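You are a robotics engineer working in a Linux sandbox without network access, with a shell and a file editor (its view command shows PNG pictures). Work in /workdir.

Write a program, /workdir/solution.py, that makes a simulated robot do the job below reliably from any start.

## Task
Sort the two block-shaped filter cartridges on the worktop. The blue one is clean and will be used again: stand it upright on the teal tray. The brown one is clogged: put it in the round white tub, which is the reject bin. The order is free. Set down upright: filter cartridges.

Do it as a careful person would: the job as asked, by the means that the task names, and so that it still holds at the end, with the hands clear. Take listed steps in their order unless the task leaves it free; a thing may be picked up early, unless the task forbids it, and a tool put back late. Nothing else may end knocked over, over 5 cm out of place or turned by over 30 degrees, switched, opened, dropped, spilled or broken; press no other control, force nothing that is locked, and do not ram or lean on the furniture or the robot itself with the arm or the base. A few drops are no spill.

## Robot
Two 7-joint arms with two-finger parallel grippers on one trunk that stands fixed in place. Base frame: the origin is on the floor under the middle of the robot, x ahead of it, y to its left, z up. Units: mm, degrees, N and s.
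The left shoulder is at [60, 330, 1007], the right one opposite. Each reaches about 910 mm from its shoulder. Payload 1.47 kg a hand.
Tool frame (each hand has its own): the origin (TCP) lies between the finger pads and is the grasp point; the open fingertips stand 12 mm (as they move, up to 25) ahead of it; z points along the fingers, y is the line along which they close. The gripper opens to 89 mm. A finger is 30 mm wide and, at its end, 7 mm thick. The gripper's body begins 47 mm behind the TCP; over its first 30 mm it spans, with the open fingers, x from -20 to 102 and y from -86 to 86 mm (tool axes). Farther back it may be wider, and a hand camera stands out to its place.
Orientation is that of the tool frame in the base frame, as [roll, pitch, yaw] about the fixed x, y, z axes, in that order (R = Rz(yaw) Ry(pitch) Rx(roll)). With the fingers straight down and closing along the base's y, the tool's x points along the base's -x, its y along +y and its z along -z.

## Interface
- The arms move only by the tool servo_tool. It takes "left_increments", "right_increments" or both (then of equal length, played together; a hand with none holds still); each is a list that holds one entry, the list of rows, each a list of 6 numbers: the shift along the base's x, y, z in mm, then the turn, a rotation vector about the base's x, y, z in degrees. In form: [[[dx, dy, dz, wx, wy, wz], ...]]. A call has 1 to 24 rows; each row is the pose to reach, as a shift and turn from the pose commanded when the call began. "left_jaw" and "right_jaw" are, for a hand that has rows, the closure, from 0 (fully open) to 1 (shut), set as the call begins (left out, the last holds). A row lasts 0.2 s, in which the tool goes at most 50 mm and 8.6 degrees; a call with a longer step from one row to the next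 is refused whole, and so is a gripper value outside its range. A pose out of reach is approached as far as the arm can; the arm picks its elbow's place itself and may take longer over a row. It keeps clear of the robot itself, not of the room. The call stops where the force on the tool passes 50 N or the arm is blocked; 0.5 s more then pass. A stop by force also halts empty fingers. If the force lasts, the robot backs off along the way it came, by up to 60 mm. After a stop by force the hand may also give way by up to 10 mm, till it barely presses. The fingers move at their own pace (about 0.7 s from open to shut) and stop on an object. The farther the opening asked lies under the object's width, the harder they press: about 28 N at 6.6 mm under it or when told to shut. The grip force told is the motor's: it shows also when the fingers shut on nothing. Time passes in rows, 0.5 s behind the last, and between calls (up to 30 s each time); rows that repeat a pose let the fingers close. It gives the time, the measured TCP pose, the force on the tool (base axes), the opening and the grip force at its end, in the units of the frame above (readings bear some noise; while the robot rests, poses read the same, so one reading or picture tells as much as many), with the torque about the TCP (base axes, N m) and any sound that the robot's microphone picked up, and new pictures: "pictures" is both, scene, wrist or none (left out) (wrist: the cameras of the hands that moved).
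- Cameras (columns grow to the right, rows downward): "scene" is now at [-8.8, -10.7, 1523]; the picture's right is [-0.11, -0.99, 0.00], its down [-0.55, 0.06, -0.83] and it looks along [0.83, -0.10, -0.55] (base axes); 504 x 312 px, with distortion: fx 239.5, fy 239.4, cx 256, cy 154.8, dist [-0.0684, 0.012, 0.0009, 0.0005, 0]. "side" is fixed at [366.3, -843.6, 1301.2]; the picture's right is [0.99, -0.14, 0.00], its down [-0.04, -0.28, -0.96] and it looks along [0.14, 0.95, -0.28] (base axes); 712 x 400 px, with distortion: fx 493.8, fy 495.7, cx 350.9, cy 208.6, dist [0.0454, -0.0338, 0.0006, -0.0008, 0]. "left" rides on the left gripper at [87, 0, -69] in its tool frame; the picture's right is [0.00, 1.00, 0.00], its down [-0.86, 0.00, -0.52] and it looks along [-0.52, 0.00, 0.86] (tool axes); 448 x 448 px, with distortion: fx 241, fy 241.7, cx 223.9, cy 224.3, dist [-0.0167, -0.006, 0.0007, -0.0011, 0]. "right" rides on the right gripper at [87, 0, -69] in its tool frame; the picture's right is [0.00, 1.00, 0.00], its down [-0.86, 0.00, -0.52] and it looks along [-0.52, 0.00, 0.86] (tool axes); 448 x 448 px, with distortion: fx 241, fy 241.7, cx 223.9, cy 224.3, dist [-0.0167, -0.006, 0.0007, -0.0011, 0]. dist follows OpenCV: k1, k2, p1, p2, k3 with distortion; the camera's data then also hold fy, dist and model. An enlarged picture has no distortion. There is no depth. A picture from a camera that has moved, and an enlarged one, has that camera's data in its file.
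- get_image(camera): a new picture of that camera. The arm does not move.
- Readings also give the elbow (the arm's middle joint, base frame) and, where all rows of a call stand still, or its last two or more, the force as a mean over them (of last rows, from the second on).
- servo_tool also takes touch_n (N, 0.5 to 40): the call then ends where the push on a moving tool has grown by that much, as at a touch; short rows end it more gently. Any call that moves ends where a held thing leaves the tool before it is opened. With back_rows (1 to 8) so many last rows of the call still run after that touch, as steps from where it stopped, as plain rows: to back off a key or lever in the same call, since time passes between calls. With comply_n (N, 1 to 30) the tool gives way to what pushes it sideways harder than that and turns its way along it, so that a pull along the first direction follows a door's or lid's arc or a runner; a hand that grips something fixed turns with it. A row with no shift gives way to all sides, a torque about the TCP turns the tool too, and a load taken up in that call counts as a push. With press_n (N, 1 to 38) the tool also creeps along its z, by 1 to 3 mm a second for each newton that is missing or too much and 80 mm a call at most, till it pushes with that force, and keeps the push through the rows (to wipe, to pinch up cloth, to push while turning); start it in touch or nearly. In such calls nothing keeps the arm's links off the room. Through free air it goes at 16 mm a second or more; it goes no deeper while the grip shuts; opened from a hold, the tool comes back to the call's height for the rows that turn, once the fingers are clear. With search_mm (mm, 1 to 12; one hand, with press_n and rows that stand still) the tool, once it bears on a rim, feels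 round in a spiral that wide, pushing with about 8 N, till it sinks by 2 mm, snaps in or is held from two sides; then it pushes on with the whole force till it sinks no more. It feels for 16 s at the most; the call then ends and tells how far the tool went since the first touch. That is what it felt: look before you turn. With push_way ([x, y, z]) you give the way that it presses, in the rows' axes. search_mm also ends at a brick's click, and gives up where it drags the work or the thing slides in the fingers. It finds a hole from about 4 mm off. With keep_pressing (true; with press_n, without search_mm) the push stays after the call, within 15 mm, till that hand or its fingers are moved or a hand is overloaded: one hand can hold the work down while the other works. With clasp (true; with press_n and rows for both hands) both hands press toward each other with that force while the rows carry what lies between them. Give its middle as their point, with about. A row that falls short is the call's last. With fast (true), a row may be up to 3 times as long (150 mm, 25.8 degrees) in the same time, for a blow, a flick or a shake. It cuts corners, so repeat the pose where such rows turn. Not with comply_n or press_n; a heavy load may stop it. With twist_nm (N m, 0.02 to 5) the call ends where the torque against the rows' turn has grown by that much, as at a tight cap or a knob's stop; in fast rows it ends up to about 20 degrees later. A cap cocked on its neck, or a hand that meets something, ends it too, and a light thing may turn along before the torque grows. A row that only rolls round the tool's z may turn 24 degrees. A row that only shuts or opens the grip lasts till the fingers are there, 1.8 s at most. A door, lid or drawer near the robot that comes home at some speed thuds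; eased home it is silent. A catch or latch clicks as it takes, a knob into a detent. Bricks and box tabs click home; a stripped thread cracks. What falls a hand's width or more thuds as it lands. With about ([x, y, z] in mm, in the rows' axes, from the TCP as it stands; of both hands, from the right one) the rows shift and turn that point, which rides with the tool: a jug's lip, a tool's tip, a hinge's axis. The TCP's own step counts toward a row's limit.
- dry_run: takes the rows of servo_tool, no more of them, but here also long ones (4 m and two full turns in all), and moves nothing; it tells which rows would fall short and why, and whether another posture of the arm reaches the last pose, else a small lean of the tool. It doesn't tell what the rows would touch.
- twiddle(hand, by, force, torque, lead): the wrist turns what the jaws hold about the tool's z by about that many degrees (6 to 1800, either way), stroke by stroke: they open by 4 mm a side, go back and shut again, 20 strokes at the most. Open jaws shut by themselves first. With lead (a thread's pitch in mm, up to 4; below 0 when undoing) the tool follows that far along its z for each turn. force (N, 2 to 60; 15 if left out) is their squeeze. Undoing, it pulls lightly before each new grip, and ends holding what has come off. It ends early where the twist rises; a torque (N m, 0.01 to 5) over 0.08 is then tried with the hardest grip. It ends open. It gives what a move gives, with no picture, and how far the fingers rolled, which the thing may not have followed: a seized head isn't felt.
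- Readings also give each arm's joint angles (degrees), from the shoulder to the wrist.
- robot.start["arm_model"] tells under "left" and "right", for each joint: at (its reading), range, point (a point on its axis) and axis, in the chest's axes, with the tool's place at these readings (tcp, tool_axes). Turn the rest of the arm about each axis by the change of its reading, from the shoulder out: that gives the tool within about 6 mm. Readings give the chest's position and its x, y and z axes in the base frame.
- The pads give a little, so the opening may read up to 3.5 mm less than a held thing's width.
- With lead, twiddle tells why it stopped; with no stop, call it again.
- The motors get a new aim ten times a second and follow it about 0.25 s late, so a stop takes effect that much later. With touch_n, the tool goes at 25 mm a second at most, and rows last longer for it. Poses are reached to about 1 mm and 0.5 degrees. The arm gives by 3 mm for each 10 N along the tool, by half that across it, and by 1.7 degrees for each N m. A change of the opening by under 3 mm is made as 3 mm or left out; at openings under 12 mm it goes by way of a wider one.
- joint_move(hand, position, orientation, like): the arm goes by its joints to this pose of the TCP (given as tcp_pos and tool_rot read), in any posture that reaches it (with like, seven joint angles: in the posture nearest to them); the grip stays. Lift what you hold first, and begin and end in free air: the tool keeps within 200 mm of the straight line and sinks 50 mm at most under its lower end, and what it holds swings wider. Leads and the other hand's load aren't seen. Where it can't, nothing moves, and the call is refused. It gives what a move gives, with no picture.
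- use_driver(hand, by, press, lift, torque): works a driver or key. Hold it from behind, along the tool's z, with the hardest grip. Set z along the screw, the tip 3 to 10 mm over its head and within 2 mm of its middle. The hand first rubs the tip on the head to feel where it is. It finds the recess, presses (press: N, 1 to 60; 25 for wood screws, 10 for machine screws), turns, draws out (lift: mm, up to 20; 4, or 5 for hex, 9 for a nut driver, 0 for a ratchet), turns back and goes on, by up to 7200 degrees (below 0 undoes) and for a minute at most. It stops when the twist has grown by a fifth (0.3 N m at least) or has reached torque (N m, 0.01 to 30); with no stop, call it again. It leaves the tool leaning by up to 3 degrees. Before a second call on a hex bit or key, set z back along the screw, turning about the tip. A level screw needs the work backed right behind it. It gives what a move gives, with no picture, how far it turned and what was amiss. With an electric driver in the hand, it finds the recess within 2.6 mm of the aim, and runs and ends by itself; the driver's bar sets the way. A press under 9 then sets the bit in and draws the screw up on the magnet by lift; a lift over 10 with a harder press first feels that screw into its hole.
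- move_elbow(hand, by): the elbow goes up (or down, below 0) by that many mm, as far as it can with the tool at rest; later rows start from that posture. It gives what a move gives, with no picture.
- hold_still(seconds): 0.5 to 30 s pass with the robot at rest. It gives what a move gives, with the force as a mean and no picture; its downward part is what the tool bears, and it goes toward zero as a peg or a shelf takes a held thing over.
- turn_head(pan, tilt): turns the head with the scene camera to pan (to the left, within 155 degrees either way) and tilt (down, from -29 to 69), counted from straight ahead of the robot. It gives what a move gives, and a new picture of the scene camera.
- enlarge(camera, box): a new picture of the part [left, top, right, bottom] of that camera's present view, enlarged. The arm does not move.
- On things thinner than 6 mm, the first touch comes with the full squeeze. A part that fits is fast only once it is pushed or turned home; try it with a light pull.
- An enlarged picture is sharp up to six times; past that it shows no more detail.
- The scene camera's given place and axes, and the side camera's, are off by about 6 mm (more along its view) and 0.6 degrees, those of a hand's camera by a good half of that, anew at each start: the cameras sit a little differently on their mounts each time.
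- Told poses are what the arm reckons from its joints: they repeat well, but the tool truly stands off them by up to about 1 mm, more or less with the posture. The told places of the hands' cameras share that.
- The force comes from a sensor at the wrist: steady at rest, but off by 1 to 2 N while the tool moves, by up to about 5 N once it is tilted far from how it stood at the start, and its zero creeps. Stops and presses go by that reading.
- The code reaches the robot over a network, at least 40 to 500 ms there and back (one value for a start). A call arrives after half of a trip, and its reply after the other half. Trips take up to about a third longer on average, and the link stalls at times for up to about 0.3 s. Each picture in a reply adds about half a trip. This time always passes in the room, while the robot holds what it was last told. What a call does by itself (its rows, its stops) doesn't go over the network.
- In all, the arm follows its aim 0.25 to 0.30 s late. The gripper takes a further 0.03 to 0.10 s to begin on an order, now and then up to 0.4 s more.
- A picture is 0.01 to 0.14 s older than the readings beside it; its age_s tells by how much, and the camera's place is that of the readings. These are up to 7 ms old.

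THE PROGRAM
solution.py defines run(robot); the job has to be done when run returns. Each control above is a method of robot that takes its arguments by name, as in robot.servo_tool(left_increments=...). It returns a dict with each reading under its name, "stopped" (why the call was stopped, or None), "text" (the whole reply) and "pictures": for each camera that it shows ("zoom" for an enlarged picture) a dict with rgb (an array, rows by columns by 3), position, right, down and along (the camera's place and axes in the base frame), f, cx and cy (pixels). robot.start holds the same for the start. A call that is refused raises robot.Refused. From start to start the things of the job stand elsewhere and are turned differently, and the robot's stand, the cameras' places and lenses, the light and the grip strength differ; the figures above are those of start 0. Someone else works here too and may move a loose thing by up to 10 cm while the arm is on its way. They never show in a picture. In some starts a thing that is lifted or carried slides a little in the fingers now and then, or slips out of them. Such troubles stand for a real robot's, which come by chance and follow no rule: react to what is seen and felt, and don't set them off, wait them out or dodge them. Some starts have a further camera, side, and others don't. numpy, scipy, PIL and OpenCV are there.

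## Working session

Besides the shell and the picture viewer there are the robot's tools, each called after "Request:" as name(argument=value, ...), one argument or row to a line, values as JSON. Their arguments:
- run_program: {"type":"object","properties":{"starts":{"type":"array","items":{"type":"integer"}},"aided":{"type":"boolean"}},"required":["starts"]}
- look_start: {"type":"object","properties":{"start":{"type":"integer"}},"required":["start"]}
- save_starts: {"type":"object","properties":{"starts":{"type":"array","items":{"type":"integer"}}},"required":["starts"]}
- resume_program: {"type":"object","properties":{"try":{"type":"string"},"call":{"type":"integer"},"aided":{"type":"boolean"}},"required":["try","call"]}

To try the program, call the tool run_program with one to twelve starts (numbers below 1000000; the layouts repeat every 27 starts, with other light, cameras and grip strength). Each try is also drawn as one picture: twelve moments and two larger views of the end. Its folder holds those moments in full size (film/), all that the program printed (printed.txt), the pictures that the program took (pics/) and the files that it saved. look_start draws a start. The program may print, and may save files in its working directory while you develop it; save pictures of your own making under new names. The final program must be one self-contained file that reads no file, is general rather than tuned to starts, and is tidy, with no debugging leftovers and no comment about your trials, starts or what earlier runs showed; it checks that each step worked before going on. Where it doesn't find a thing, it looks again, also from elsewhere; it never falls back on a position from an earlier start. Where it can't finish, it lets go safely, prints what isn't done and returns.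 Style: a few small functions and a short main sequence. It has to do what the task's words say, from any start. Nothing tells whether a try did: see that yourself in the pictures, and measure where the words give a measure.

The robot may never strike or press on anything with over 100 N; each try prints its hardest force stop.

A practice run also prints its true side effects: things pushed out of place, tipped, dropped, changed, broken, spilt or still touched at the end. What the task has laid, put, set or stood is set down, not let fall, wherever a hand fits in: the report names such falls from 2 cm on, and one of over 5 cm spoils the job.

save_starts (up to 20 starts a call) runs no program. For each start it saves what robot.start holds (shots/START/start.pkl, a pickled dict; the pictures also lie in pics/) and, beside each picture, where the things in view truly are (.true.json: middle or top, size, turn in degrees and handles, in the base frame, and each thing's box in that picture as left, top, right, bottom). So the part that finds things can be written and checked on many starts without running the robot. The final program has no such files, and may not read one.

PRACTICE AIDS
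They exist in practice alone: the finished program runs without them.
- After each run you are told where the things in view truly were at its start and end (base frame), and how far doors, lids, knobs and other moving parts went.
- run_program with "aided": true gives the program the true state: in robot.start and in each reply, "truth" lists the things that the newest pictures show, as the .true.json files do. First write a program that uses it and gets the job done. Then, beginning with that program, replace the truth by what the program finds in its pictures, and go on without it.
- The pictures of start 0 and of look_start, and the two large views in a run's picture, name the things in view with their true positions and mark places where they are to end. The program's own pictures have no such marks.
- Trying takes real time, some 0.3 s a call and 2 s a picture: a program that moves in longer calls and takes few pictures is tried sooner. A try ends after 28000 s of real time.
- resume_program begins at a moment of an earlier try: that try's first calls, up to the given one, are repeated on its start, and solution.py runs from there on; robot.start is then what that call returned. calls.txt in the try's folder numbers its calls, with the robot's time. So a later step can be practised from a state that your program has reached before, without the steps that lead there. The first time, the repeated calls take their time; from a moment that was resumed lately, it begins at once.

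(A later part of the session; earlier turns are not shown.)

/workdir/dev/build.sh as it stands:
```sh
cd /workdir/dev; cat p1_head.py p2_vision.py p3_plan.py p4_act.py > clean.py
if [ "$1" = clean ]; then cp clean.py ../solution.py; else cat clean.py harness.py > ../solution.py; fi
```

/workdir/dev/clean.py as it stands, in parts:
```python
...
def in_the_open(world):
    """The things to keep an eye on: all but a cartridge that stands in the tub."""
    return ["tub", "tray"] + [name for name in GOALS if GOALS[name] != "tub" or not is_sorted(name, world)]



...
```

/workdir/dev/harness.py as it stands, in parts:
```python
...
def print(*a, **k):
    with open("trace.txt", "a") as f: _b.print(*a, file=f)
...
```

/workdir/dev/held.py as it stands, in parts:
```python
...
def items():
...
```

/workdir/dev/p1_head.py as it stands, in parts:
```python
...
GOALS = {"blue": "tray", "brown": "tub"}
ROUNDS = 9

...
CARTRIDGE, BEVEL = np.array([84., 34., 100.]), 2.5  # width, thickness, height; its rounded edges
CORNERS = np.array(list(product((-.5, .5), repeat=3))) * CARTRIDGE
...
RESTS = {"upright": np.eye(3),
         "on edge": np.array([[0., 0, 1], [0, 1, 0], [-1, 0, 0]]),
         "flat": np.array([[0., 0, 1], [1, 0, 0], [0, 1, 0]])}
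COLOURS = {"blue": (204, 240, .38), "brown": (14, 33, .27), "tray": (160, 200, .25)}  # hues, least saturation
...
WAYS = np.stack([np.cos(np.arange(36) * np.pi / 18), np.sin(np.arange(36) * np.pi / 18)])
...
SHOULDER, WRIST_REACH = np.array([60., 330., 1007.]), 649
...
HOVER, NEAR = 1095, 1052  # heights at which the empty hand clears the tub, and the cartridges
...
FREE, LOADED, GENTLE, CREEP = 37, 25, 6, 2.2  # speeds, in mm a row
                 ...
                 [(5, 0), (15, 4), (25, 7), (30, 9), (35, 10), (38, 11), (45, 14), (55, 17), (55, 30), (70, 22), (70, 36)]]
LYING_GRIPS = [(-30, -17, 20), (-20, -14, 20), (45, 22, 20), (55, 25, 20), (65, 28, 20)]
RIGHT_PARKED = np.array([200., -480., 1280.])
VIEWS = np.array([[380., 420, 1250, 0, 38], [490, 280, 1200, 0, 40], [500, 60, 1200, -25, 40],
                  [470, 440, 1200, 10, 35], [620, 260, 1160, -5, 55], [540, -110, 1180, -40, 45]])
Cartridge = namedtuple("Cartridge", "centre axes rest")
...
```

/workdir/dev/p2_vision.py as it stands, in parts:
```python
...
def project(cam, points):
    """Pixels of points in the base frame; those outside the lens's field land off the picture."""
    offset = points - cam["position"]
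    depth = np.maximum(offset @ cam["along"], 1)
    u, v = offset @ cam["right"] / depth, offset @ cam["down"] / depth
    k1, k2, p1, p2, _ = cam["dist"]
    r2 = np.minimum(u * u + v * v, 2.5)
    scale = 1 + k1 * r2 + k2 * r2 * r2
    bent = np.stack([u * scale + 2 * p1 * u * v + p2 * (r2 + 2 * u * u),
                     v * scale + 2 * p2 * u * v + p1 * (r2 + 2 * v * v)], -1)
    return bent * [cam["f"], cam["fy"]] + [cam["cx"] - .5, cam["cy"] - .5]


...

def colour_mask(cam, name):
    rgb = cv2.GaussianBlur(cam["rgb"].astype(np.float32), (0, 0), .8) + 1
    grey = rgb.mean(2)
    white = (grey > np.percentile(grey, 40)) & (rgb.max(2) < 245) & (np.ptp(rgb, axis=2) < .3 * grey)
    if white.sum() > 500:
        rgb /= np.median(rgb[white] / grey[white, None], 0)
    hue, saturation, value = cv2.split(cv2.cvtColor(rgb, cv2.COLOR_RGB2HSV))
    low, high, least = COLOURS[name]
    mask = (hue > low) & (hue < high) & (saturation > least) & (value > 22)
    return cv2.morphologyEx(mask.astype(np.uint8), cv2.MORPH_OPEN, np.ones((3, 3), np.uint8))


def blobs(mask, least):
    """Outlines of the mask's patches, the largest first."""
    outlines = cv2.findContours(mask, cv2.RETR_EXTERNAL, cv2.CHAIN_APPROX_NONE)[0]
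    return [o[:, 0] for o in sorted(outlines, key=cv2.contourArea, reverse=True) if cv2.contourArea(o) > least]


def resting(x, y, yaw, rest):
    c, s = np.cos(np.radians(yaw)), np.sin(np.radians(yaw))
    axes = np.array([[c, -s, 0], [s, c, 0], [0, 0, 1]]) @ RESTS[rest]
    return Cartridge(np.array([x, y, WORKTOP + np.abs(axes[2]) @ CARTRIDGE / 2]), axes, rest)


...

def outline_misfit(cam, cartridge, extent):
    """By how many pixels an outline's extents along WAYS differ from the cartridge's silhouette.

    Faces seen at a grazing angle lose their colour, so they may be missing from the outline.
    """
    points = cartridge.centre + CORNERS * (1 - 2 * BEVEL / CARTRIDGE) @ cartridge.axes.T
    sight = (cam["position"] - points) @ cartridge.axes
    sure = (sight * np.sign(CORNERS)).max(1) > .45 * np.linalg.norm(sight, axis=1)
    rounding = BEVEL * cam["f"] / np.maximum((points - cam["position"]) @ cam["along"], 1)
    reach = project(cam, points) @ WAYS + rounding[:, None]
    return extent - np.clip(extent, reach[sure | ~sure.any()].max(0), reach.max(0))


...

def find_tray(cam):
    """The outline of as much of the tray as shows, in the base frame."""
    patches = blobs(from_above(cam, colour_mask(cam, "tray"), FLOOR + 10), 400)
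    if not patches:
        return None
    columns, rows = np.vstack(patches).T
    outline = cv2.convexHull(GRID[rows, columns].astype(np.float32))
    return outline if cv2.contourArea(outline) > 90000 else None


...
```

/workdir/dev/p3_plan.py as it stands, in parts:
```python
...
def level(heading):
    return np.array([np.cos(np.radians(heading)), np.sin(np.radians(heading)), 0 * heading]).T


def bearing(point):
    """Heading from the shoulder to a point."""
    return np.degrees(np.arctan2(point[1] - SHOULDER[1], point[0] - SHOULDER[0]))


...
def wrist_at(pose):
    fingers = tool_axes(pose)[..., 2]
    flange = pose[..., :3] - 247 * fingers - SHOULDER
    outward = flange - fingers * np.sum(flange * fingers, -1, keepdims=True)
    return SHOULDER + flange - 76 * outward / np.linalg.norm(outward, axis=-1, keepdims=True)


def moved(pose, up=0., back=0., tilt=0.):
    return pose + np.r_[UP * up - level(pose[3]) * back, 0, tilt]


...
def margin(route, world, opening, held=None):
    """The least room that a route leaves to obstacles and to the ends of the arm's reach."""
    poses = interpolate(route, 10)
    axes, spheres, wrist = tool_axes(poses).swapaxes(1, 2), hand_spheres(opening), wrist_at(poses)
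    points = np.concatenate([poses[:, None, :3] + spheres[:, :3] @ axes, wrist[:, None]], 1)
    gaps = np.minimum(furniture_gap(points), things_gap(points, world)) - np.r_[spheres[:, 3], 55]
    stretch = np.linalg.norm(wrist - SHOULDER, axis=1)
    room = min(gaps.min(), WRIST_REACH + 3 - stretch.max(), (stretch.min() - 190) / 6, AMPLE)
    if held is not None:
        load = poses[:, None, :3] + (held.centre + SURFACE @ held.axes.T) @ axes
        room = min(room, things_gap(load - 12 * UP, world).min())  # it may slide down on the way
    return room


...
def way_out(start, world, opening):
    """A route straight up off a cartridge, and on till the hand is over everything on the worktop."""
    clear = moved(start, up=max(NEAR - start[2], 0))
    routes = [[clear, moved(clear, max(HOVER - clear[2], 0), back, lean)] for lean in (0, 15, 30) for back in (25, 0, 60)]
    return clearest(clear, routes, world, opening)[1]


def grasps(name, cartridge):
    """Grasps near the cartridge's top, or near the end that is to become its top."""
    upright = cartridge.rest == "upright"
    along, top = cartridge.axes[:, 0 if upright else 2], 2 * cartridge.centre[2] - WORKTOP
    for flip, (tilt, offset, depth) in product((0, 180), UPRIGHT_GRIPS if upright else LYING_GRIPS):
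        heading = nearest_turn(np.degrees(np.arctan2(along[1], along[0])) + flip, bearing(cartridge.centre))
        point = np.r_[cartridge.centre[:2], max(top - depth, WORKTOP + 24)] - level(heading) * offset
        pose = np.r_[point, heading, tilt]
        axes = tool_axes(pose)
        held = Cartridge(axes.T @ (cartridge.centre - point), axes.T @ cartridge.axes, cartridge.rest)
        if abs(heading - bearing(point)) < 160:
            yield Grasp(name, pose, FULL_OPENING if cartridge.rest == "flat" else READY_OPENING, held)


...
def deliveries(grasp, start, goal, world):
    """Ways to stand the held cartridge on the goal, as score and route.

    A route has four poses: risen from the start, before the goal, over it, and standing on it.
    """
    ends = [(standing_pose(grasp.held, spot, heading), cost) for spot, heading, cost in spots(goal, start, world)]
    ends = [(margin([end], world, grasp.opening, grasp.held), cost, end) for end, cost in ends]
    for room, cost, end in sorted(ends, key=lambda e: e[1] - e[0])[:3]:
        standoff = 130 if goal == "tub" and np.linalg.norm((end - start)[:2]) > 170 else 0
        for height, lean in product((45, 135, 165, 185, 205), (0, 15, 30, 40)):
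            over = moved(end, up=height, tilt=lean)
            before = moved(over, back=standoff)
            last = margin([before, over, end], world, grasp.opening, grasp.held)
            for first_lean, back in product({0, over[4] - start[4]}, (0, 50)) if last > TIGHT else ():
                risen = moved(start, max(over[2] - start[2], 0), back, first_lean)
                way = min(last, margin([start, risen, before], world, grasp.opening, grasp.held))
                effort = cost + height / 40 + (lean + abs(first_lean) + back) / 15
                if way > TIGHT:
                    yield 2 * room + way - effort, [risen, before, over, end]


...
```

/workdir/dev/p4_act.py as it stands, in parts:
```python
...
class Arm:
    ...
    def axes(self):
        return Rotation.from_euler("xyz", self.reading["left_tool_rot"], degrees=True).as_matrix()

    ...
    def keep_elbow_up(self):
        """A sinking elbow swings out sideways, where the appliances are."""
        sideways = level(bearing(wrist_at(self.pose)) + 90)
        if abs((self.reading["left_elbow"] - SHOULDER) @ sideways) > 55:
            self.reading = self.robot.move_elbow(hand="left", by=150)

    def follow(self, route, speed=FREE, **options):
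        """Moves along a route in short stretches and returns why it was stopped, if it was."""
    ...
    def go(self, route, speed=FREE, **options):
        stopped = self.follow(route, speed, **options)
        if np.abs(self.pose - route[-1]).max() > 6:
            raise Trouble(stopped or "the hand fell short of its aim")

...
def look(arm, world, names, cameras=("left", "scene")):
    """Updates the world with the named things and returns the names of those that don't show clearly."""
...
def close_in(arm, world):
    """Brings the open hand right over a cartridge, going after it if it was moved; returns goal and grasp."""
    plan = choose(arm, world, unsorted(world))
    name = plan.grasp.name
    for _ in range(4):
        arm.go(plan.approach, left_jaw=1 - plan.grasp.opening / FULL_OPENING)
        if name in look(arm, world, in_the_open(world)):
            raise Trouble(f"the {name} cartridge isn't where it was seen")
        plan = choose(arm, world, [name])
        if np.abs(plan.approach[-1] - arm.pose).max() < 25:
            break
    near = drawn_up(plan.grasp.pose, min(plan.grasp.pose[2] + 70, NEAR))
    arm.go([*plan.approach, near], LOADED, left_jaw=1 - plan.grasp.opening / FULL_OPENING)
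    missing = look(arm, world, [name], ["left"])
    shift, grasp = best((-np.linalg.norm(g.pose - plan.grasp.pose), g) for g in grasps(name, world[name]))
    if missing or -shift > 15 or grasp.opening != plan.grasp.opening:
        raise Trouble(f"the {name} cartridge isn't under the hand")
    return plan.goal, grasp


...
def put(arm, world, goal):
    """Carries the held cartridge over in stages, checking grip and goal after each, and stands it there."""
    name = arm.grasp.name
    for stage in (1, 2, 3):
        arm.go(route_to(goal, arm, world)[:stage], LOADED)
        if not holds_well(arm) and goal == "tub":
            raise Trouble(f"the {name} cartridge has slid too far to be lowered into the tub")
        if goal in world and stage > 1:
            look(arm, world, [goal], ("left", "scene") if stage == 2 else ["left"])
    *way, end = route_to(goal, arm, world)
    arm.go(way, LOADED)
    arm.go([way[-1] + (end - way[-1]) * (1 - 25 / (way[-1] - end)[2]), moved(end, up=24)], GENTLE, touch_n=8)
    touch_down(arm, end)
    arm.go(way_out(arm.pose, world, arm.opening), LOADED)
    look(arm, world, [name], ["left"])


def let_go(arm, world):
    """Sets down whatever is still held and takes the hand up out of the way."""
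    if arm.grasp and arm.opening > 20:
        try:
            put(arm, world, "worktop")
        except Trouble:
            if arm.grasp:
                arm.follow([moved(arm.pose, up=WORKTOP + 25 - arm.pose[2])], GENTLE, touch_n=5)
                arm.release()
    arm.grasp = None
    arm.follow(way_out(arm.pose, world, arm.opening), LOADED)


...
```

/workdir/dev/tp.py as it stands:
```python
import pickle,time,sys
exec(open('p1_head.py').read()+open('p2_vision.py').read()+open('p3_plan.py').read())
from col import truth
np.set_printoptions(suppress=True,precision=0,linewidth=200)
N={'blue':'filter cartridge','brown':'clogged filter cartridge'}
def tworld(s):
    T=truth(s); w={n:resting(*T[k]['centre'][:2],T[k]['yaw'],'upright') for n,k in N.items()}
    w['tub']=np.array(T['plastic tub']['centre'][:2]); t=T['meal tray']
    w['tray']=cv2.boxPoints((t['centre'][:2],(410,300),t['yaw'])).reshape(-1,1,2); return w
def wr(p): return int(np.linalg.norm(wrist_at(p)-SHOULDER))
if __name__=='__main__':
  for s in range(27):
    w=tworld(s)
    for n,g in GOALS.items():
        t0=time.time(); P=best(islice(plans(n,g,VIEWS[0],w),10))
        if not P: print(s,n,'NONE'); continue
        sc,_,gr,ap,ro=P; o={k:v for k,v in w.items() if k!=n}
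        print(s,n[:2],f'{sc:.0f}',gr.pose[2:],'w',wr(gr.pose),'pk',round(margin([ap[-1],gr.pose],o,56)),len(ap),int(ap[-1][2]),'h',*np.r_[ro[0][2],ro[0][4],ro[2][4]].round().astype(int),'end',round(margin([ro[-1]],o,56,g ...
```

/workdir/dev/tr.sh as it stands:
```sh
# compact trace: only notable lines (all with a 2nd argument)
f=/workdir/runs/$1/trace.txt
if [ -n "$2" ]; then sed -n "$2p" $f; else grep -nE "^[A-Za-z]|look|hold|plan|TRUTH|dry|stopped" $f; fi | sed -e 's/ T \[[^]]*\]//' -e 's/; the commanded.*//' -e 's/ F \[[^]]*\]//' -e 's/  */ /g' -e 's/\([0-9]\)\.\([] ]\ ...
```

View /workdir/dev/a.png

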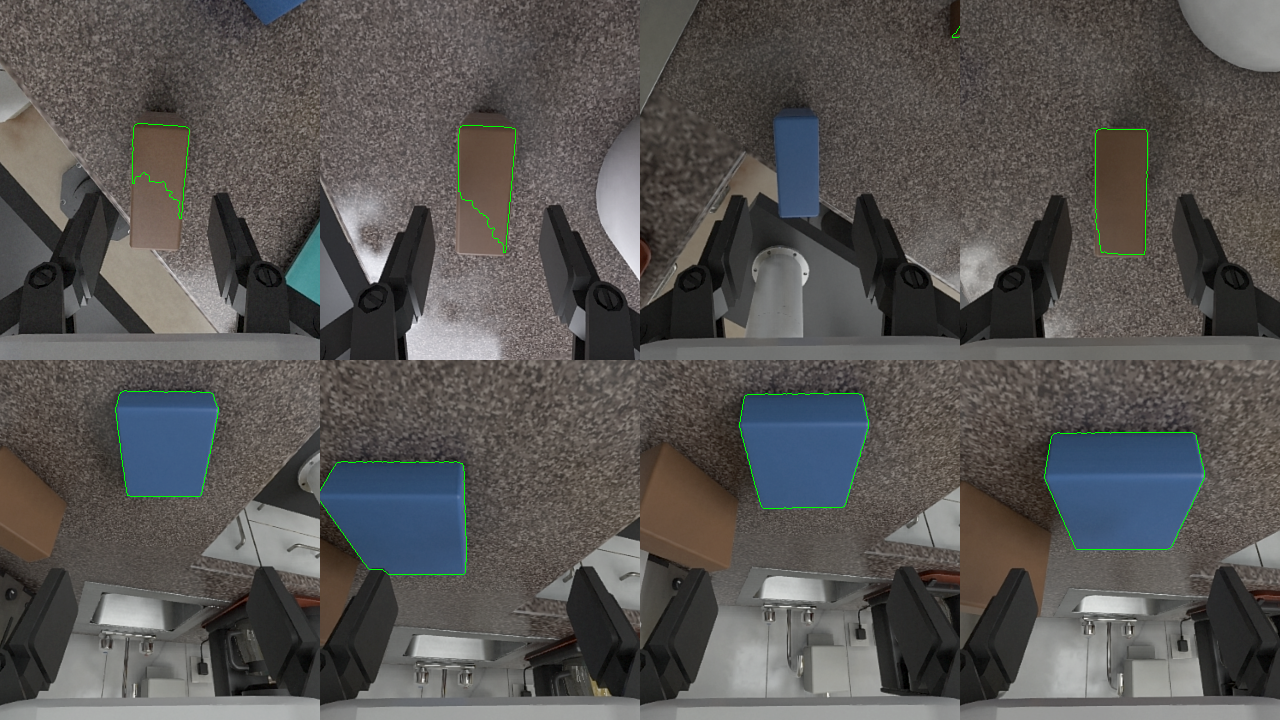

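```bash
cd /workdir/dev && cat > tg.py <<'EOF'
import sys,pickle
exec(open('p1_head.py').read()+open('p2_vision.py').read())
np.set_printoptions(suppress=True,precision=2,linewidth=200)
rows=[]
for run,i in [('008_start2',2),('008_start5',11),('008_start8',2),('008_start5',9),('008_start8',16)]:
    cam=[r for r in pickle.load(open(f'../runs/{run}/log.pkl','rb')) if 'left' in r['pictures']][i]['pictures']['left']
    rgb = cv2.GaussianBlur(cam["rgb"].astype(np.float32), (0, 0), .8) + 1
    grey = rgb.mean(2)
    white = (grey > np.percentile(grey, 40)) & (rgb.max(2) < 245) & (np.ptp(rgb, axis=2) < .3 * grey)
    g=np.median(rgb[white] / grey[white, None], 0); rgb/=g
    H=cv2.cvtColor(rgb,cv2.COLOR_RGB2HSV)
    print(run,g,[H[y,220].round(2).tolist() for y in (200,250,280,300)],'top',np.median(H[150:200,100:180].reshape(-1,3),0))
    l=np.log(grey); tex=np.sqrt(cv2.GaussianBlur((l-cv2.GaussianBlur(l,(0,0),2))**2,(0,0),1.5))
    ch=cv2.GaussianBlur(rgb[...,0]-rgb[...,2],(0,0),1)
    rows.append(np.vstack([cv2.applyColorMap(np.clip(x,0,255).astype(np.uint8),cv2.COLORMAP_JET)[110:370,90:360] for x in (H[...,1]*500,ch*5,tex*3000)]))
cv2.imwrite('a.png',np.hstack(rows))
EOF
python tg.py
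```

```text
008_start2 [1.07 0.99 0.94] [[25.110000610351562, 0.3499999940395355, 73.9000015258789], [21.31999969482422, 0.25, 82.41000366210938], [20.520000457763672, 0.20000000298023224, 87.13999938964844], [14.720000267028809, 0.1599999964237213, 95.66999816894531]] top [31.53  0.04 69.27]
008_start5 [1.06 0.98 0.96] [[26.450000762939453, 0.3799999952316284, 65.2699966430664], [24.950000762939453, 0.3100000023841858, 73.19000244140625], [24.06999969482422, 0.25, 83.0999984741211], [26.149999618530273, 0.2199999988079071, 88.48999786376953]] top [21.1   0.03 73.06]
008_start8 [1.08 1.   0.93] [[27.389999389648438, 0.41999998688697815, 47.709999084472656], [25.93000030517578, 0.3799999952316284, 54.189998626708984], [26.209999084472656, 0.33000001311302185, 58.02000045776367], [24.739999771118164, 0.30000001192092896, 64.08000183105469]] top [18.87  0.04 54.09]
008_start5 [1.05 0.98 0.97] [[350.25, 0.029999999329447746, 66.3499984741211], [2.7799999713897705, 0.029999999329447746, 86.80000305175781], [9.880000114440918, 0.029999999329447746, 91.19000244140625], [43.91999816894531, 0.12999999523162842, 74.30000305175781]] top [12.79  0.06 66.8 ]
008_start8 [1.01 1.01 0.97] [[217.38999938964844, 0.6399999856948853, 103.48999786376953], [19.040000915527344, 0.11999999731779099, 57.33000183105469], [208.69000244140625, 0.05000000074505806, 180.0800018310547], [205.9199981689453, 0.03999999910593033, 130.30999755859375]] top [24.05  0.4  40.16]
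```

View /workdir/dev/a.png

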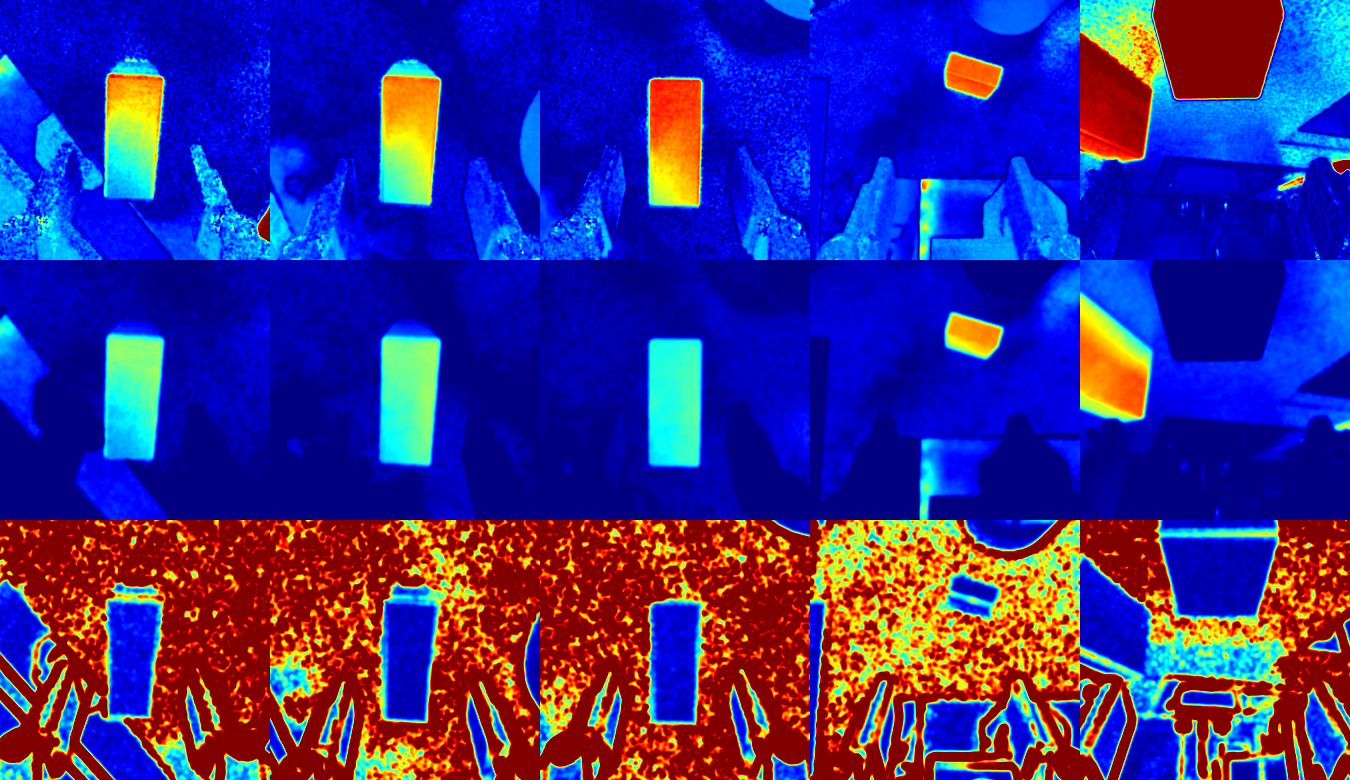

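```bash
cd /workdir/dev && python - <<'EOF'
s=open('p2_vision.py').read()
a=s.index("def colour_mask("); b=s.index("def blobs(")
s=s[:a]+'''def colour_masks(cam, name):
    """Where the colour shows plainly, and the same with its glare, which pales it but doesn't weaken it."""
    rgb = cv2.GaussianBlur(cam["rgb"].astype(np.float32), (0, 0), .8) + 1
    grey = rgb.mean(2)
    white = (grey > np.percentile(grey, 40)) & (rgb.max(2) < 245) & (np.ptp(rgb, axis=2) < .3 * grey)
    if white.sum() > 500:
        rgb /= np.median(rgb[white] / grey[white, None], 0)
    hue, saturation, value = cv2.split(cv2.cvtColor(rgb, cv2.COLOR_RGB2HSV))
    low, high, least = COLOURS[name]
    plain = (hue > low) & (hue < high) & (saturation > least) & (value > 22)
    strength = saturation * value
    usual = np.median(strength[plain]) if plain.any() else np.inf
    glossy = plain | (hue > low - 8) & (hue < high + 3) & (strength > .55 * usual)
    return [cv2.morphologyEx(m.astype(np.uint8), cv2.MORPH_OPEN, np.ones((3, 3), np.uint8)) for m in (plain, glossy)]


'''+s[b:]
a=s.index("def outline_misfit("); b=s.index("def find_tray(")
s=s[:a]+'''def silhouette(cam, cartridge):
    """The least and the most that a cartridge's outline extends along WAYS, in pixels.

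    Faces seen at a grazing angle lose their colour, so they may be missing from the outline.
    """
    points = cartridge.centre + CORNERS * (1 - 2 * BEVEL / CARTRIDGE) @ cartridge.axes.T
    sight = (cam["position"] - points) @ cartridge.axes
    sure = (sight * np.sign(CORNERS)).max(1) > .45 * np.linalg.norm(sight, axis=1)
    rounding = BEVEL * cam["f"] / np.maximum((points - cam["position"]) @ cam["along"], 1)
    reach = project(cam, points) @ WAYS + rounding[:, None]
    return reach[sure | ~sure.any()].max(0), reach.max(0)


def fit_cartridge(cam, outline, rest):
    """The cartridge in this rest that matches an outline best, after its misfit relative to its size."""
    extent = (outline @ WAYS).max(0)
    u, v = (outline.mean(0) - [cam["cx"], cam["cy"]]) / cam["f"]
    ray = cam["along"] + u * cam["right"] + v * cam["down"]
    x, y, _ = cam["position"] + ray * (resting(0, 0, 0, rest).centre[2] + 10 - cam["position"][2]) / min(ray[2], -.01)
    if not (230 < x < 1000 and -550 < y < 650):
        return np.inf, None

    def misfit(q):
        return np.r_[extent + q[3] - np.clip(extent + q[3], *silhouette(cam, resting(*q[:3], rest))), 4 * q[3]]

    def score(fit):
        unseen = np.abs(silhouette(cam, resting(*fit.x[:3], rest))[1] - extent).mean()
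        pixels = np.abs(fit.fun).mean() + .08 * unseen
        return (pixels if rest == "upright" else 1.3 * pixels + .15) / np.sqrt(cv2.contourArea(outline))

    fit = min((least_squares(misfit, [x, y, yaw, 0], loss="soft_l1", max_nfev=25) for yaw in (0, 45, 90, 135)), key=score)
    return score(fit), resting(*fit.x[:3], rest)


def find_cartridge(cam, name):
    limits = np.array(cam["rgb"].shape[1::-1]) - 2
    outlines = [o for mask in colour_masks(cam, name) for o in blobs(mask, 80)[:3] if ((o > 1) & (o < limits)).all()]
    fits = [fit_cartridge(cam, outline, rest) for outline in outlines for rest in RESTS]
    misfit, cartridge = min(fits, key=lambda fit: fit[0], default=(np.inf, None))
    return cartridge if misfit < .05 else None


def find_held(cam, grasp, tcp, axes):
    """The held cartridge's middle in the tool's frame, judged by the end that is clear of the hand."""
    def misfit(centre, extent):
        cartridge = Cartridge(tcp + axes @ centre, axes @ grasp.held.axes, None)
        return (extent - np.clip(extent, *silhouette(cam, cartridge)))[WAYS[1] < -.01]

    for outline in blobs(colour_masks(cam, grasp.name)[0], 2500)[:1]:
        fit = least_squares(misfit, grasp.held.centre, loss="soft_l1", args=((outline @ WAYS).max(0),))
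        if np.abs(fit.fun).mean() < 3:
            return fit.x
    return None


'''+s[b:]
s=s.replace('colour_mask(cam, "tray")','colour_masks(cam, "tray")[0]')
open('p2_vision.py','w').write(s)
EOF
cat > bench.py <<'EOF'
import sys,pickle,glob,time
from multiprocessing import Pool
exec(open('p1_head.py').read()+open('p2_vision.py').read().replace("return cartridge if misfit < .05 else None","return sorted([f for f in fits if f[1]],key=lambda f:f[0])"))
np.set_printoptions(suppress=True,precision=0,linewidth=200)
def cases():
    seen=set()
    for f in sorted(sum((glob.glob(f'../runs/{p}*/log.pkl') for p in sys.argv[1].split(',')),[])):
        L=pickle.load(open(f,'rb')); idx={'left':-1,'scene':-1}; o=88
        for r in L:
            for c,cam in r['pictures'].items():
                if c not in idx: continue
                idx[c]+=1
                for n in GOALS:
                    k=r['known'].get(n)
                    if not k or n not in r['now'] or not (k[0][2] in (927,952,960) or 931<=k[0][2]<=934 or 956<=k[0][2]<=958 or 964<=k[0][2]<=967) or 3<k[2]<87: continue
                    p=project(cam,np.array(k[0])); h,w=cam['rgb'].shape[:2]
                    d=np.linalg.norm(cam['position']-k[0])
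                    if c=='left' and d<135 and k[0][2]>955 or not(35<p[0]<w-35 and 30<p[1]<h-(70 if c=='left' else 20)): continue
                    key=(f,c,n,tuple((cam['position']/25).round()),tuple(k[0]))
                    if key in seen: continue
                    seen.add(key); yield f[8:-8],c,idx[c],n,cam,k,d
def one(a):
    run,c,i,n,cam,k,d=a; t=time.time(); F=find_cartridge(cam,n)
    rest='flat' if k[0][2]<940 else 'on edge' if k[0][2]<959 else 'upright'
    if not F: return run,c,i,n,rest,d,9,None,np.zeros(2),9,0
    alt=min([f[0] for f in F if f[1].rest!=F[0][1].rest],default=9)
    return run,c,i,n,rest,d,F[0][0],F[0][1].rest,(F[0][1].centre-k[0])[:2],alt,time.time()-t
if __name__=='__main__':
    R=Pool(2).map(one,list(cases()))
    for c,lo,hi in (('left',0,210),('left',210,320),('left',320,2000),('scene',0,2000)):
      for n in GOALS:
        S=[r for r in R if r[1]==c and lo<=r[5]<hi and r[3]==n]; ok=[r for r in S if r[6]<.05 and r[7]==r[4]]
        if ok: print(c,lo,n,len(S),'ok',len(ok),'misfit',(1000*np.percentile([r[6] for r in ok],[50,90,100])),'err',np.percentile([np.linalg.norm(r[8]) for r in ok],[50,90,100]),'alt/best',10*np.percentile([r[9]/r[6] for r in ok],[0,10,50]),f'{np.mean([r[10] for r in S]):.1f}s')
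    for r in R:
        if (r[6]>=.05 and r[5]<320) or r[6]<.05 and (r[7]!=r[4] or np.linalg.norm(r[8])>(12 if r[1]=='left' else 25)): print(*r[:5],int(r[5]),f'{r[6]:.3f}',r[7],r[8],f'{r[9]:.3f}')
EOF
OMP_NUM_THREADS=1 python bench.py 006,008
```

```text
left 0 blue 41 ok 39 misfit [ 9. 17. 28.] err [3. 6. 7.] alt/best [12. 17. 32.] 0.4s
left 0 brown 31 ok 22 misfit [12. 19. 26.] err [3. 4. 7.] alt/best [11. 13. 33.] 0.3s
left 210 blue 21 ok 20 misfit [ 9. 12. 15.] err [2. 6. 7.] alt/best [38. 44. 67.] 0.2s
left 210 brown 42 ok 27 misfit [15. 19. 42.] err [ 3.  6. 27.] alt/best [13. 15. 31.] 0.3s
left 320 blue 26 ok 25 misfit [ 7. 12. 15.] err [ 5.  7. 24.] alt/best [19. 27. 47.] 0.2s
left 320 brown 21 ok 18 misfit [ 7. 16. 48.] err [  4.   7. 328.] alt/best [17. 20. 36.] 0.3s
scene 0 blue 25 ok 25 misfit [17. 23. 29.] err [10. 17. 29.] alt/best [14. 15. 21.] 0.2s
scene 0 brown 19 ok 18 misfit [12. 23. 27.] err [ 7. 11. 19.] alt/best [14. 21. 30.] 0.2s
006_start1 left 1 brown upright 308 0.084 upright [10. 14.] 0.128
006_start1 left 6 brown upright 284 0.431 upright [-15.  29.] 0.575
006_start1 left 21 brown upright 159 0.018 on edge [-10.   3.] 0.020
006_start3 left 3 blue upright 139 0.031 on edge [-2. -0.] 0.033
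006_start3 left 14 brown upright 142 0.113 flat [4. 1.] 0.121
006_start3 left 15 brown upright 142 0.108 flat [6. 2.] 0.138
006_start4 left 10 blue upright 144 0.027 on edge [-6.  2.] 0.030
006_start5 left 2 brown upright 231 0.521 upright [-184.   18.] 0.696
006_start5 left 3 brown upright 195 0.743 flat [-196.   25.] 0.791
006_start5 left 5 brown upright 219 0.593 upright [-180.   19.] 0.743
006_start5 left 15 brown upright 141 0.099 upright [8. 3.] 0.119
006_start5 left 16 brown upright 141 0.107 flat [ 7. -6.] 0.122
006_start6 left 3 brown upright 179 0.116 upright [4. 4.] 0.123
006_start6 left 6 blue upright 268 0.180 upright [  9. -17.] 0.195
006_start8 left 3 brown upright 142 0.118 flat [3. 0.] 0.125
006_start8 scene 5 blue upright 871 0.014 upright [ 25. -14.] 0.036
006_start9 left 0 brown upright 503 0.048 upright [-94. 314.] 0.127
006_start9 left 1 brown upright 282 0.530 upright [-47. 198.] 0.737
006_start9 left 6 brown upright 286 9.000 None [0. 0.] 9.000
008_start5 left 2 brown upright 237 0.563 upright [-189.   25.] 0.674
008_start5 left 4 brown upright 214 0.673 upright [-181.   24.] 0.710
008_start6 left 3 brown upright 169 9.000 None [0. 0.] 9.000
008_start6 left 15 blue upright 506 0.004 upright [  2. -19.] 0.036
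008_start6 left 19 blue upright 480 0.006 upright [  2. -24.] 0.044
008_start8 left 6 brown on edge 442 0.014 upright [-6.  1.] 0.015
008_start8 left 16 brown on edge 244 0.019 upright [ -9. -49.] 0.060
008_start8 left 17 brown on edge 287 0.009 upright [ -9. -15.] 0.015
008_start8 left 19 brown on edge 342 0.036 upright [-10. -18.] 0.072
008_start8 left 20 brown on edge 220 0.042 on edge [ -2. -27.] 0.056
008_start8 left 23 brown on edge 280 0.027 upright [-17.  -5.] 0.039
008_start8 left 25 brown on edge 306 0.060 upright [ -1. -47.] 0.088
008_start8 left 26 brown on edge 224 9.000 None [0. 0.] 9.000
008_start8 left 29 brown on edge 305 0.010 upright [ -8. -12.] 0.015
008_start8 left 31 brown on edge 281 0.008 upright [ -8. -16.] 0.014
```

```bash
cd /workdir/dev && sed -i 's/misfit < .05 else/misfit < .035 else/' p2_vision.py && sed -i 's/misfit < .05 else/misfit < .035 else/; s/r\[6\]<.05/r[6]<.035/g; s/r\[6\]>=.05/r[6]>=.035/' bench.py && python - <<'EOF'
s=open('bench.py').read()
s=s.replace("                    key=(","                    if c=='left' and cam['position'][2]<1300 and (abs(p[0]-224)>50 or d<165 and k[0][2]>955 or d>330): continue\n                    key=(")
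open('bench.py','w').write(s)
EOF
OMP_NUM_THREADS=1 python bench.py 006,008
```

```text
left 0 blue 15 ok 15 misfit [ 8. 11. 13.] err [3. 6. 7.] alt/best [29. 31. 41.] 0.3s
left 0 brown 15 ok 15 misfit [11. 19. 20.] err [3. 5. 7.] alt/best [11. 19. 35.] 0.2s
left 210 blue 21 ok 20 misfit [ 9. 12. 15.] err [2. 6. 7.] alt/best [38. 44. 67.] 0.2s
left 210 brown 15 ok 14 misfit [11. 19. 31.] err [3. 5. 6.] alt/best [13. 29. 51.] 0.3s
left 320 blue 15 ok 15 misfit [ 8. 14. 15.] err [5. 6. 7.] alt/best [26. 29. 47.] 0.2s
left 320 brown 16 ok 14 misfit [ 7. 14. 19.] err [3. 6. 7.] alt/best [21. 25. 60.] 0.4s
scene 0 blue 25 ok 25 misfit [17. 23. 29.] err [10. 17. 29.] alt/best [14. 15. 21.] 0.2s
scene 0 brown 19 ok 18 misfit [12. 23. 27.] err [ 7. 11. 19.] alt/best [14. 21. 30.] 0.2s
006_start6 left 6 blue upright 268 0.180 upright [  9. -17.] 0.195
006_start8 scene 5 blue upright 871 0.014 upright [ 25. -14.] 0.036
006_start9 left 6 brown upright 286 9.000 None [0. 0.] 9.000
008_start8 left 6 brown on edge 442 0.014 upright [-6.  1.] 0.015
```

```bash
cd /workdir/dev && python - <<'EOF'
s=open('p1_head.py').read()
s=s.replace("ROUNDS = 9","ROUNDS = 14").replace(", (65, 28, 20)]","]").replace("[380., 420, 1250, 0, 38]","[410., 400, 1240, 0, 37]")
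open('p1_head.py','w').write(s)
s=open('p3_plan.py').read()
s=s.replace("WRIST_REACH + 3 - stretch.max()","(WRIST_REACH + 3 - stretch.max()) / 1.5").replace("WORKTOP + 24","WORKTOP + 26")
s=s.replace("margin([end], world, grasp.opening, grasp.held), cost, end","margin([end, moved(end, up=NEAR - 1000)], world, grasp.opening, grasp.held), cost, end")
open('p3_plan.py','w').write(s)
s=open('p4_act.py').read()
s=s.replace('''        sideways = level(bearing(wrist_at(self.pose)) + 90)
        if abs((self.reading["left_elbow"] - SHOULDER) @ sideways) > 55:''','''        leftward = level(bearing(wrist_at(self.pose)) + 90)
        if not -100 < (self.reading["left_elbow"] - SHOULDER) @ leftward < 60:''')
s=s.replace("if name in look(arm, world, in_the_open(world)):",'if name in look(arm, world, [name, "tub"]):')
s=s.replace("grasp.opening != plan.grasp.opening","grasp.held.rest != plan.grasp.held.rest")
s=s.replace("    arm.go(way_out(arm.pose, world, arm.opening), LOADED)","    arm.follow(way_out(arm.pose, world, arm.opening), LOADED)")
open('p4_act.py','w').write(s)
EOF
python tp.py | awk '/NONE/ || $3<45 || $(NF-1)>620' | cut -c1-100; sh build.sh
```

```text
2 bl 43 [984. 102.  55.] w 600 pk 11 1 1052 h 1033 55 55 end 25 way 13 421 1.0s
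8 bl 44 [987.  37.  25.] w 223 pk 6 1 1095 h 1126 25 40 end 25 way 12 581 0.6s
16 br 36 [987.  61.  30.] w 533 pk 25 2 1052 h 1156 60 60 end 10 way 10 619 0.8s
17 br 41 [995. -76.  25.] w 436 pk 12 1 1095 h 1164 25 55 end 23 way 10 523 1.0s
22 br 43 [987.   1.  35.] w 382 pk 25 1 1095 h 1176 35 65 end 8 way 6 622 0.8s
24 br 25 [995.  29.  38.] w 413 pk 25 1 1095 h 1204 38 68 end 5 way 5 633 1.4s
25 br 33 [995.  14.  35.] w 450 pk 25 1 1095 h 1184 35 65 end 8 way 8 629 1.2s
```

Request:
run_program(
  starts=[2,6,8,24],
  aided=true,
)

```text
start 2: the program ran to its end; ended at 134 s after 92 calls; force stops 0; side effects: none; picture: runs/009_start2/film.png
truly, at the start (base frame, mm): filter cartridge middle [622.0, 307.0, 960.0], turned -78.0 degrees; meal tray middle [585.0, -102.0, 920.0], turned -145.0 degrees; clogged filter cartridge middle [471.0, 220.0, 960.0], turned 53.0 degrees; plastic tub middle [770.0, 371.0, 980.0], turned 0.0 degrees
truly, at the end (base frame, mm): filter cartridge middle [594.0, -138.0, 965.0], turned 139.0 degrees; meal tray middle [585.0, -102.0, 920.0], turned -145.0 degrees; clogged filter cartridge middle [788.0, 371.0, 964.0], turned 3.0 degrees; plastic tub middle [770.0, 371.0, 980.0], turned 0.0 degrees; coffee maker lid middle [142.0, 718.0, 1152.0], turned to -0.0 degrees (shut 0.0, open 88.0); coffee maker power switch middle [177.0, 604.0, 926.0], turned to -0.0 degrees (shut 0.0, open 50.0)
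truly, parts that move: coffee maker lid turns from 0 (shut) to 88 (open) degrees: -0 at the start, -0 to -0 on the way, -0 at the end; coffee maker power switch turns from 0 (shut) to 50 (open) degrees: -0 at the start, -0 to -0 on the way, -0 at the end; crockery cupboard cutlery drawer slides from 0 (shut) to 440 (open) mm: 0 at the start, 0 to 0 on the way, 0 at the end; toaster browning dial turns from 0 (shut) to 250 (open) degrees: 100 at the start, 100 to 100 on the way, 100 at the end; toaster lever slides from 0 (shut) to 76 (open) mm: -0 at the start, -0 to -0 on the way, -0 at the end

start 6: the program ran to its end; ended at 517 s after 329 calls; force stops 0; side effects: none; picture: runs/009_start6/film.png
truly, at the start (base frame, mm): filter cartridge middle [537.0, 326.0, 960.0], turned 129.0 degrees; meal tray middle [650.0, -226.0, 922.0], turned 90.0 degrees; clogged filter cartridge middle [517.0, 208.0, 960.0], turned -83.0 degrees; plastic tub middle [774.0, 199.0, 980.0], turned -18.0 degrees
truly, at the end (base frame, mm): filter cartridge middle [651.0, -257.0, 967.0], turned 135.0 degrees; meal tray middle [650.0, -226.0, 922.0], turned 90.0 degrees; clogged filter cartridge middle [794.0, 194.0, 964.0], turned 169.0 degrees; plastic tub middle [774.0, 199.0, 980.0], turned -18.0 degrees; two-handled beaker middle [651.0, 566.0, 1416.0], turned -45.0 degrees; coffee maker lid middle [92.0, 668.0, 1152.0], turned to -0.0 degrees (shut 0.0, open 88.0); coffee maker power switch middle [127.0, 554.0, 926.0], turned to -0.0 degrees (shut 0.0, open 50.0)
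truly, parts that move: coffee maker lid turns from 0 (shut) to 88 (open) degrees: -0 at the start, -0 to -0 on the way, -0 at the end; coffee maker power switch turns from 0 (shut) to 50 (open) degrees: -0 at the start, -0 to -0 on the way, -0 at the end; toaster browning dial turns from 0 (shut) to 250 (open) degrees: 100 at the start, 100 to 100 on the way, 100 at the end; toaster cancel button slides from 0 (shut) to 2 (open) mm: -0 at the start, -0 to -0 on the way, -0 at the end; toaster lever slides from 0 (shut) to 76 (open) mm: -0 at the start, -0 to -0 on the way, -0 at the end; crockery cupboard cutlery drawer slides from 0 (shut) to 440 (open) mm: 0 at the start, 0 to 0 on the way, 0 at the end

start 8: the program ran to its end; ended at 153 s after 117 calls; force stops 0; side effects: none; picture: runs/009_start8/film.png
truly, at the start (base frame, mm): filter cartridge middle [343.0, 483.0, 960.0], turned -143.0 degrees; meal tray middle [677.0, -171.0, 922.0], turned -92.0 degrees; clogged filter cartridge middle [511.0, 308.0, 960.0], turned -109.0 degrees; plastic tub middle [715.0, 449.0, 980.0], turned 87.0 degrees
truly, at the end (base frame, mm): filter cartridge middle [691.0, -72.0, 966.0], turned 147.0 degrees; meal tray middle [677.0, -171.0, 922.0], turned -92.0 degrees; clogged filter cartridge middle [737.0, 451.0, 964.0], turned -170.0 degrees; plastic tub middle [715.0, 449.0, 980.0], turned 87.0 degrees; two-handled beaker middle [601.0, 616.0, 1416.0], turned -45.0 degrees
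truly, parts that move: toaster browning dial turns from 0 (shut) to 250 (open) degrees: 100 at the start, 100 to 100 on the way, 100 at the end; crockery cupboard cutlery drawer slides from 0 (shut) to 440 (open) mm: 0 at the start, 0 to 0 on the way, 0 at the end; toaster lever slides from 0 (shut) to 76 (open) mm: -0 at the start, -0 to -0 on the way, -0 at the end; toaster cancel button slides from 0 (shut) to 2 (open) mm: -0 at the start, -0 to -0 on the way, -0 at the end; coffee maker power switch turns from 0 (shut) to 50 (open) degrees: -0 at the start, -0 to -0 on the way, -0 at the end; coffee maker lid turns from 0 (shut) to 88 (open) degrees: -0 at the start, -0 to -0 on the way, -0 at the end

start 24: the program ran to its end; ended at 261 s after 192 calls; force stops 0; side effects: white tub was pushed out of place; picture: runs/009_start24/film.png
truly, at the start (base frame, mm): filter cartridge middle [459.0, 353.0, 960.0], turned 96.0 degrees; meal tray middle [743.0, -183.0, 920.0], turned -4.0 degrees; clogged filter cartridge middle [496.0, 64.0, 960.0], turned -151.0 degrees; plastic tub middle [853.0, 159.0, 980.0], turned 91.0 degrees
truly, at the end (base frame, mm): filter cartridge middle [767.0, -217.0, 965.0], turned 143.0 degrees; meal tray middle [743.0, -183.0, 920.0], turned -3.0 degrees; clogged filter cartridge middle [440.0, 411.0, 964.0], turned 178.0 degrees; plastic tub middle [467.0, 364.0, 980.0], turned 75.0 degrees; two-handled beaker middle [701.0, 616.0, 1416.0], turned -45.0 degrees; coffee maker lid middle [142.0, 718.0, 1152.0], turned to -0.0 degrees (shut 0.0, open 88.0); coffee maker power switch middle [177.0, 604.0, 926.0], turned to -0.0 degrees (shut 0.0, open 50.0)
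truly, parts that move: coffee maker lid turns from 0 (shut) to 88 (open) degrees: -0 at the start, -0 to -0 on the way, -0 at the end; coffee maker power switch turns from 0 (shut) to 50 (open) degrees: -0 at the start, -0 to -0 on the way, -0 at the end; toaster browning dial turns from 0 (shut) to 250 (open) degrees: 100 at the start, 100 to 100 on the way, 100 at the end; toaster cancel button slides from 0 (shut) to 2 (open) mm: -0 at the start, -0 to -0 on the way, -0 at the end; crockery cupboard cutlery drawer slides from 0 (shut) to 440 (open) mm: 0 at the start, 0 to 0 on the way, 0 at the end
```

```bash
cd /workdir && sh dev/tr.sh 009_start24 | cut -c1-170 | head -60
```

```text
10: look tub [ 1 -1] tray [3 2] blue up [3 2 0] -1 brown up [-4 1 0] 1
11: plan blue->tray 95 [461 371 984 -85 55] 1 [ 732 -171 1033 -37 55] 2.8s
18: look [tub MISSING] blue up [ 1 -2 0] -1
19: plan blue->tray 99 [458 368 984 -85 55] 1 [ 732 -171 1033 -37 55] 1.2s
21: look blue up [ 1 -2 0] -1
25: hold True [-18 -0 -25.2] err [ 1 -3 -1] cam 1.0
27: hold True [-18.5 -0 -25.2] err [ 0 -3 -2] cam 1.0
33: hold True [-16.9 -0 -26.2] err [ 2 -2 3] cam 1.0
34: look tray [27 -4]
36: hold True [-17 -0 -26.7] err [ 2 -0 2] cam 1.0
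37: look [tray MISSING]
40: 61.7 servo [ 756 -207 994] J [ 49 65 -28 42 41 22 -18] E [ 265 129 1088] o 34.0 27.7 stopped in row 14 (left hand): the force on the tool changed by as much as was as
42: TRUTH blue ([767.0, -216.0, 965.0], 142.0, 0)
44: look blue up [ 3 -4 -5] 0
52: look tub [ 1 -1] tray [3 2] blue up [ 3 1 -5] -2 brown up [-4 1 0] 1
53: plan brown->tub 23 [483 60 995 30 38] 1 [ 873 154 1204 -12 68] 1.5s
60: look [tub MISSING] brown up [4 1 0] 0
61: plan brown->tub 28 [490 59 995 29 38] 1 [ 873 154 1204 -12 68] 1.5s
63: look brown up [4 1 0] 0
67: hold True [-10.5 0 -39.6] err [ 3 2 -1] cam 0.3
68: 102.2 servo [ 483 55 1112] J [ -1 -7 46 108 -33 69 84] E [ 59 292 1302] o 0.0 22.3 stopped in row 4 (left hand): the held thing left the tool
69: TRUTH brown ([559.0, 22.0, 939.0], -126.0, 84)
70:Starting over: stopped in row 4 (left hand): the held thing left the tool
75: look tub [ 3 -1] tray [3 1] blue up [ 2 2 -5] -3 brown flat [ 6 4 -12] -54
76: plan brown->worktop 91 [546 37 936 -30 45] 1 [ 467 71 1027 -77 -45] 0.4s
81: look [tub MISSING] brown flat [ 6 -1 -12] -54
82: plan brown->worktop 96 [547 33 936 -34 45] 1 [ 467 71 1027 -77 -45] 0.4s
84: look brown flat [ 5 -3 -12] -54
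85: 122.4 servo [542 36 961] J [ 40 2 -1 135 50 -4 -47] E [ 110 289 1298] o 88.7 0.4 stopped in row 11 (left hand): the force on the tool changed by as much as was asked
86: TRUTH brown ([563.0, 23.0, 941.0], -123.0, 90)
87:Starting over: stopped in row 11 (left hand): the force on the tool changed by as much as was asked
89: TRUTH brown ([559.0, 22.0, 939.0], -121.0, 85)
93: look tub [ 1 -1] tray [3 1] blue up [ 3 2 -5] -3 brown flat [ 6 4 -12] -59
94: plan brown->worktop 91 [545 36 936 -25 45] 1 [ 467 71 1027 -77 -45] 0.4s
99: look [tub MISSING] brown flat [ 6 -1 -12] -59
100: plan brown->worktop 96 [546 32 936 -29 45] 1 [ 467 71 1027 -77 -45] 0.4s
102: look brown flat [ 5 -3 -12] -59
106: TRUTH brown ([551.0, 26.0, 974.0], -120.0, 85)
107: hold True [ -0 -9 -22] same err [ 4 -3 -11] cam 0.3
109: TRUTH brown ([552.0, 27.0, 1029.0], -120.0, 85)
110: hold True [ -0 -9 -22] same err [ 4 -2 -11] cam 0.3
112: TRUTH brown ([536.0, 32.0, 1024.0], -127.0, 103)
114: TRUTH brown ([516.0, 39.0, 1017.0], -134.0, 124)
116: TRUTH brown ([495.0, 50.0, 1013.0], -143.0, 146)
118: TRUTH brown ([474.0, 65.0, 1010.0], -153.0, 167)
120: TRUTH brown ([468.0, 68.0, 1009.0], -157.0, 175)
121: hold True [ -0 -9 -22] same err [-3 12 -5] cam 0.3
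123: hold True [ -0 -9 -22] same err [-3 11 -4] cam 0.3
126: TRUTH brown ([467.0, 68.0, 989.0], -157.0, 175)
127: 165.1 servo [468 71 979] J [ 33 36 19 71 -31 116 -28] E [ 229 202 1215] o 88.4 28.1 stopped in row 15 (left hand): the force on the tool changed by as much as was as
128: TRUTH brown ([468.0, 68.0, 961.0], -157.0, 175)
131: TRUTH brown ([469.0, 64.0, 960.0], -156.0, 180)
132: look [brown MISSING]
140: look tub [ 1 -1] tray [2 1] blue up [ 3 2 -5] -3 brown up [-3 2 0] 1
141: plan brown->tub 24 [456 61 995 25 38] 1 [ 873 154 1204 -12 68] 1.6s
147: look [tub MISSING] brown up [4 1 0] 0
148: plan brown->tub 28 [463 61 995 24 38] 1 [ 873 154 1204 -12 68] 1.5s
150: look brown up [3 1 0] 0
154: hold True [ 10.8 0 -34.8] err [3 1 0] cam 0.0
157: hold True [ 11 0 -33.9] err [3 1 1] cam 0.0
```

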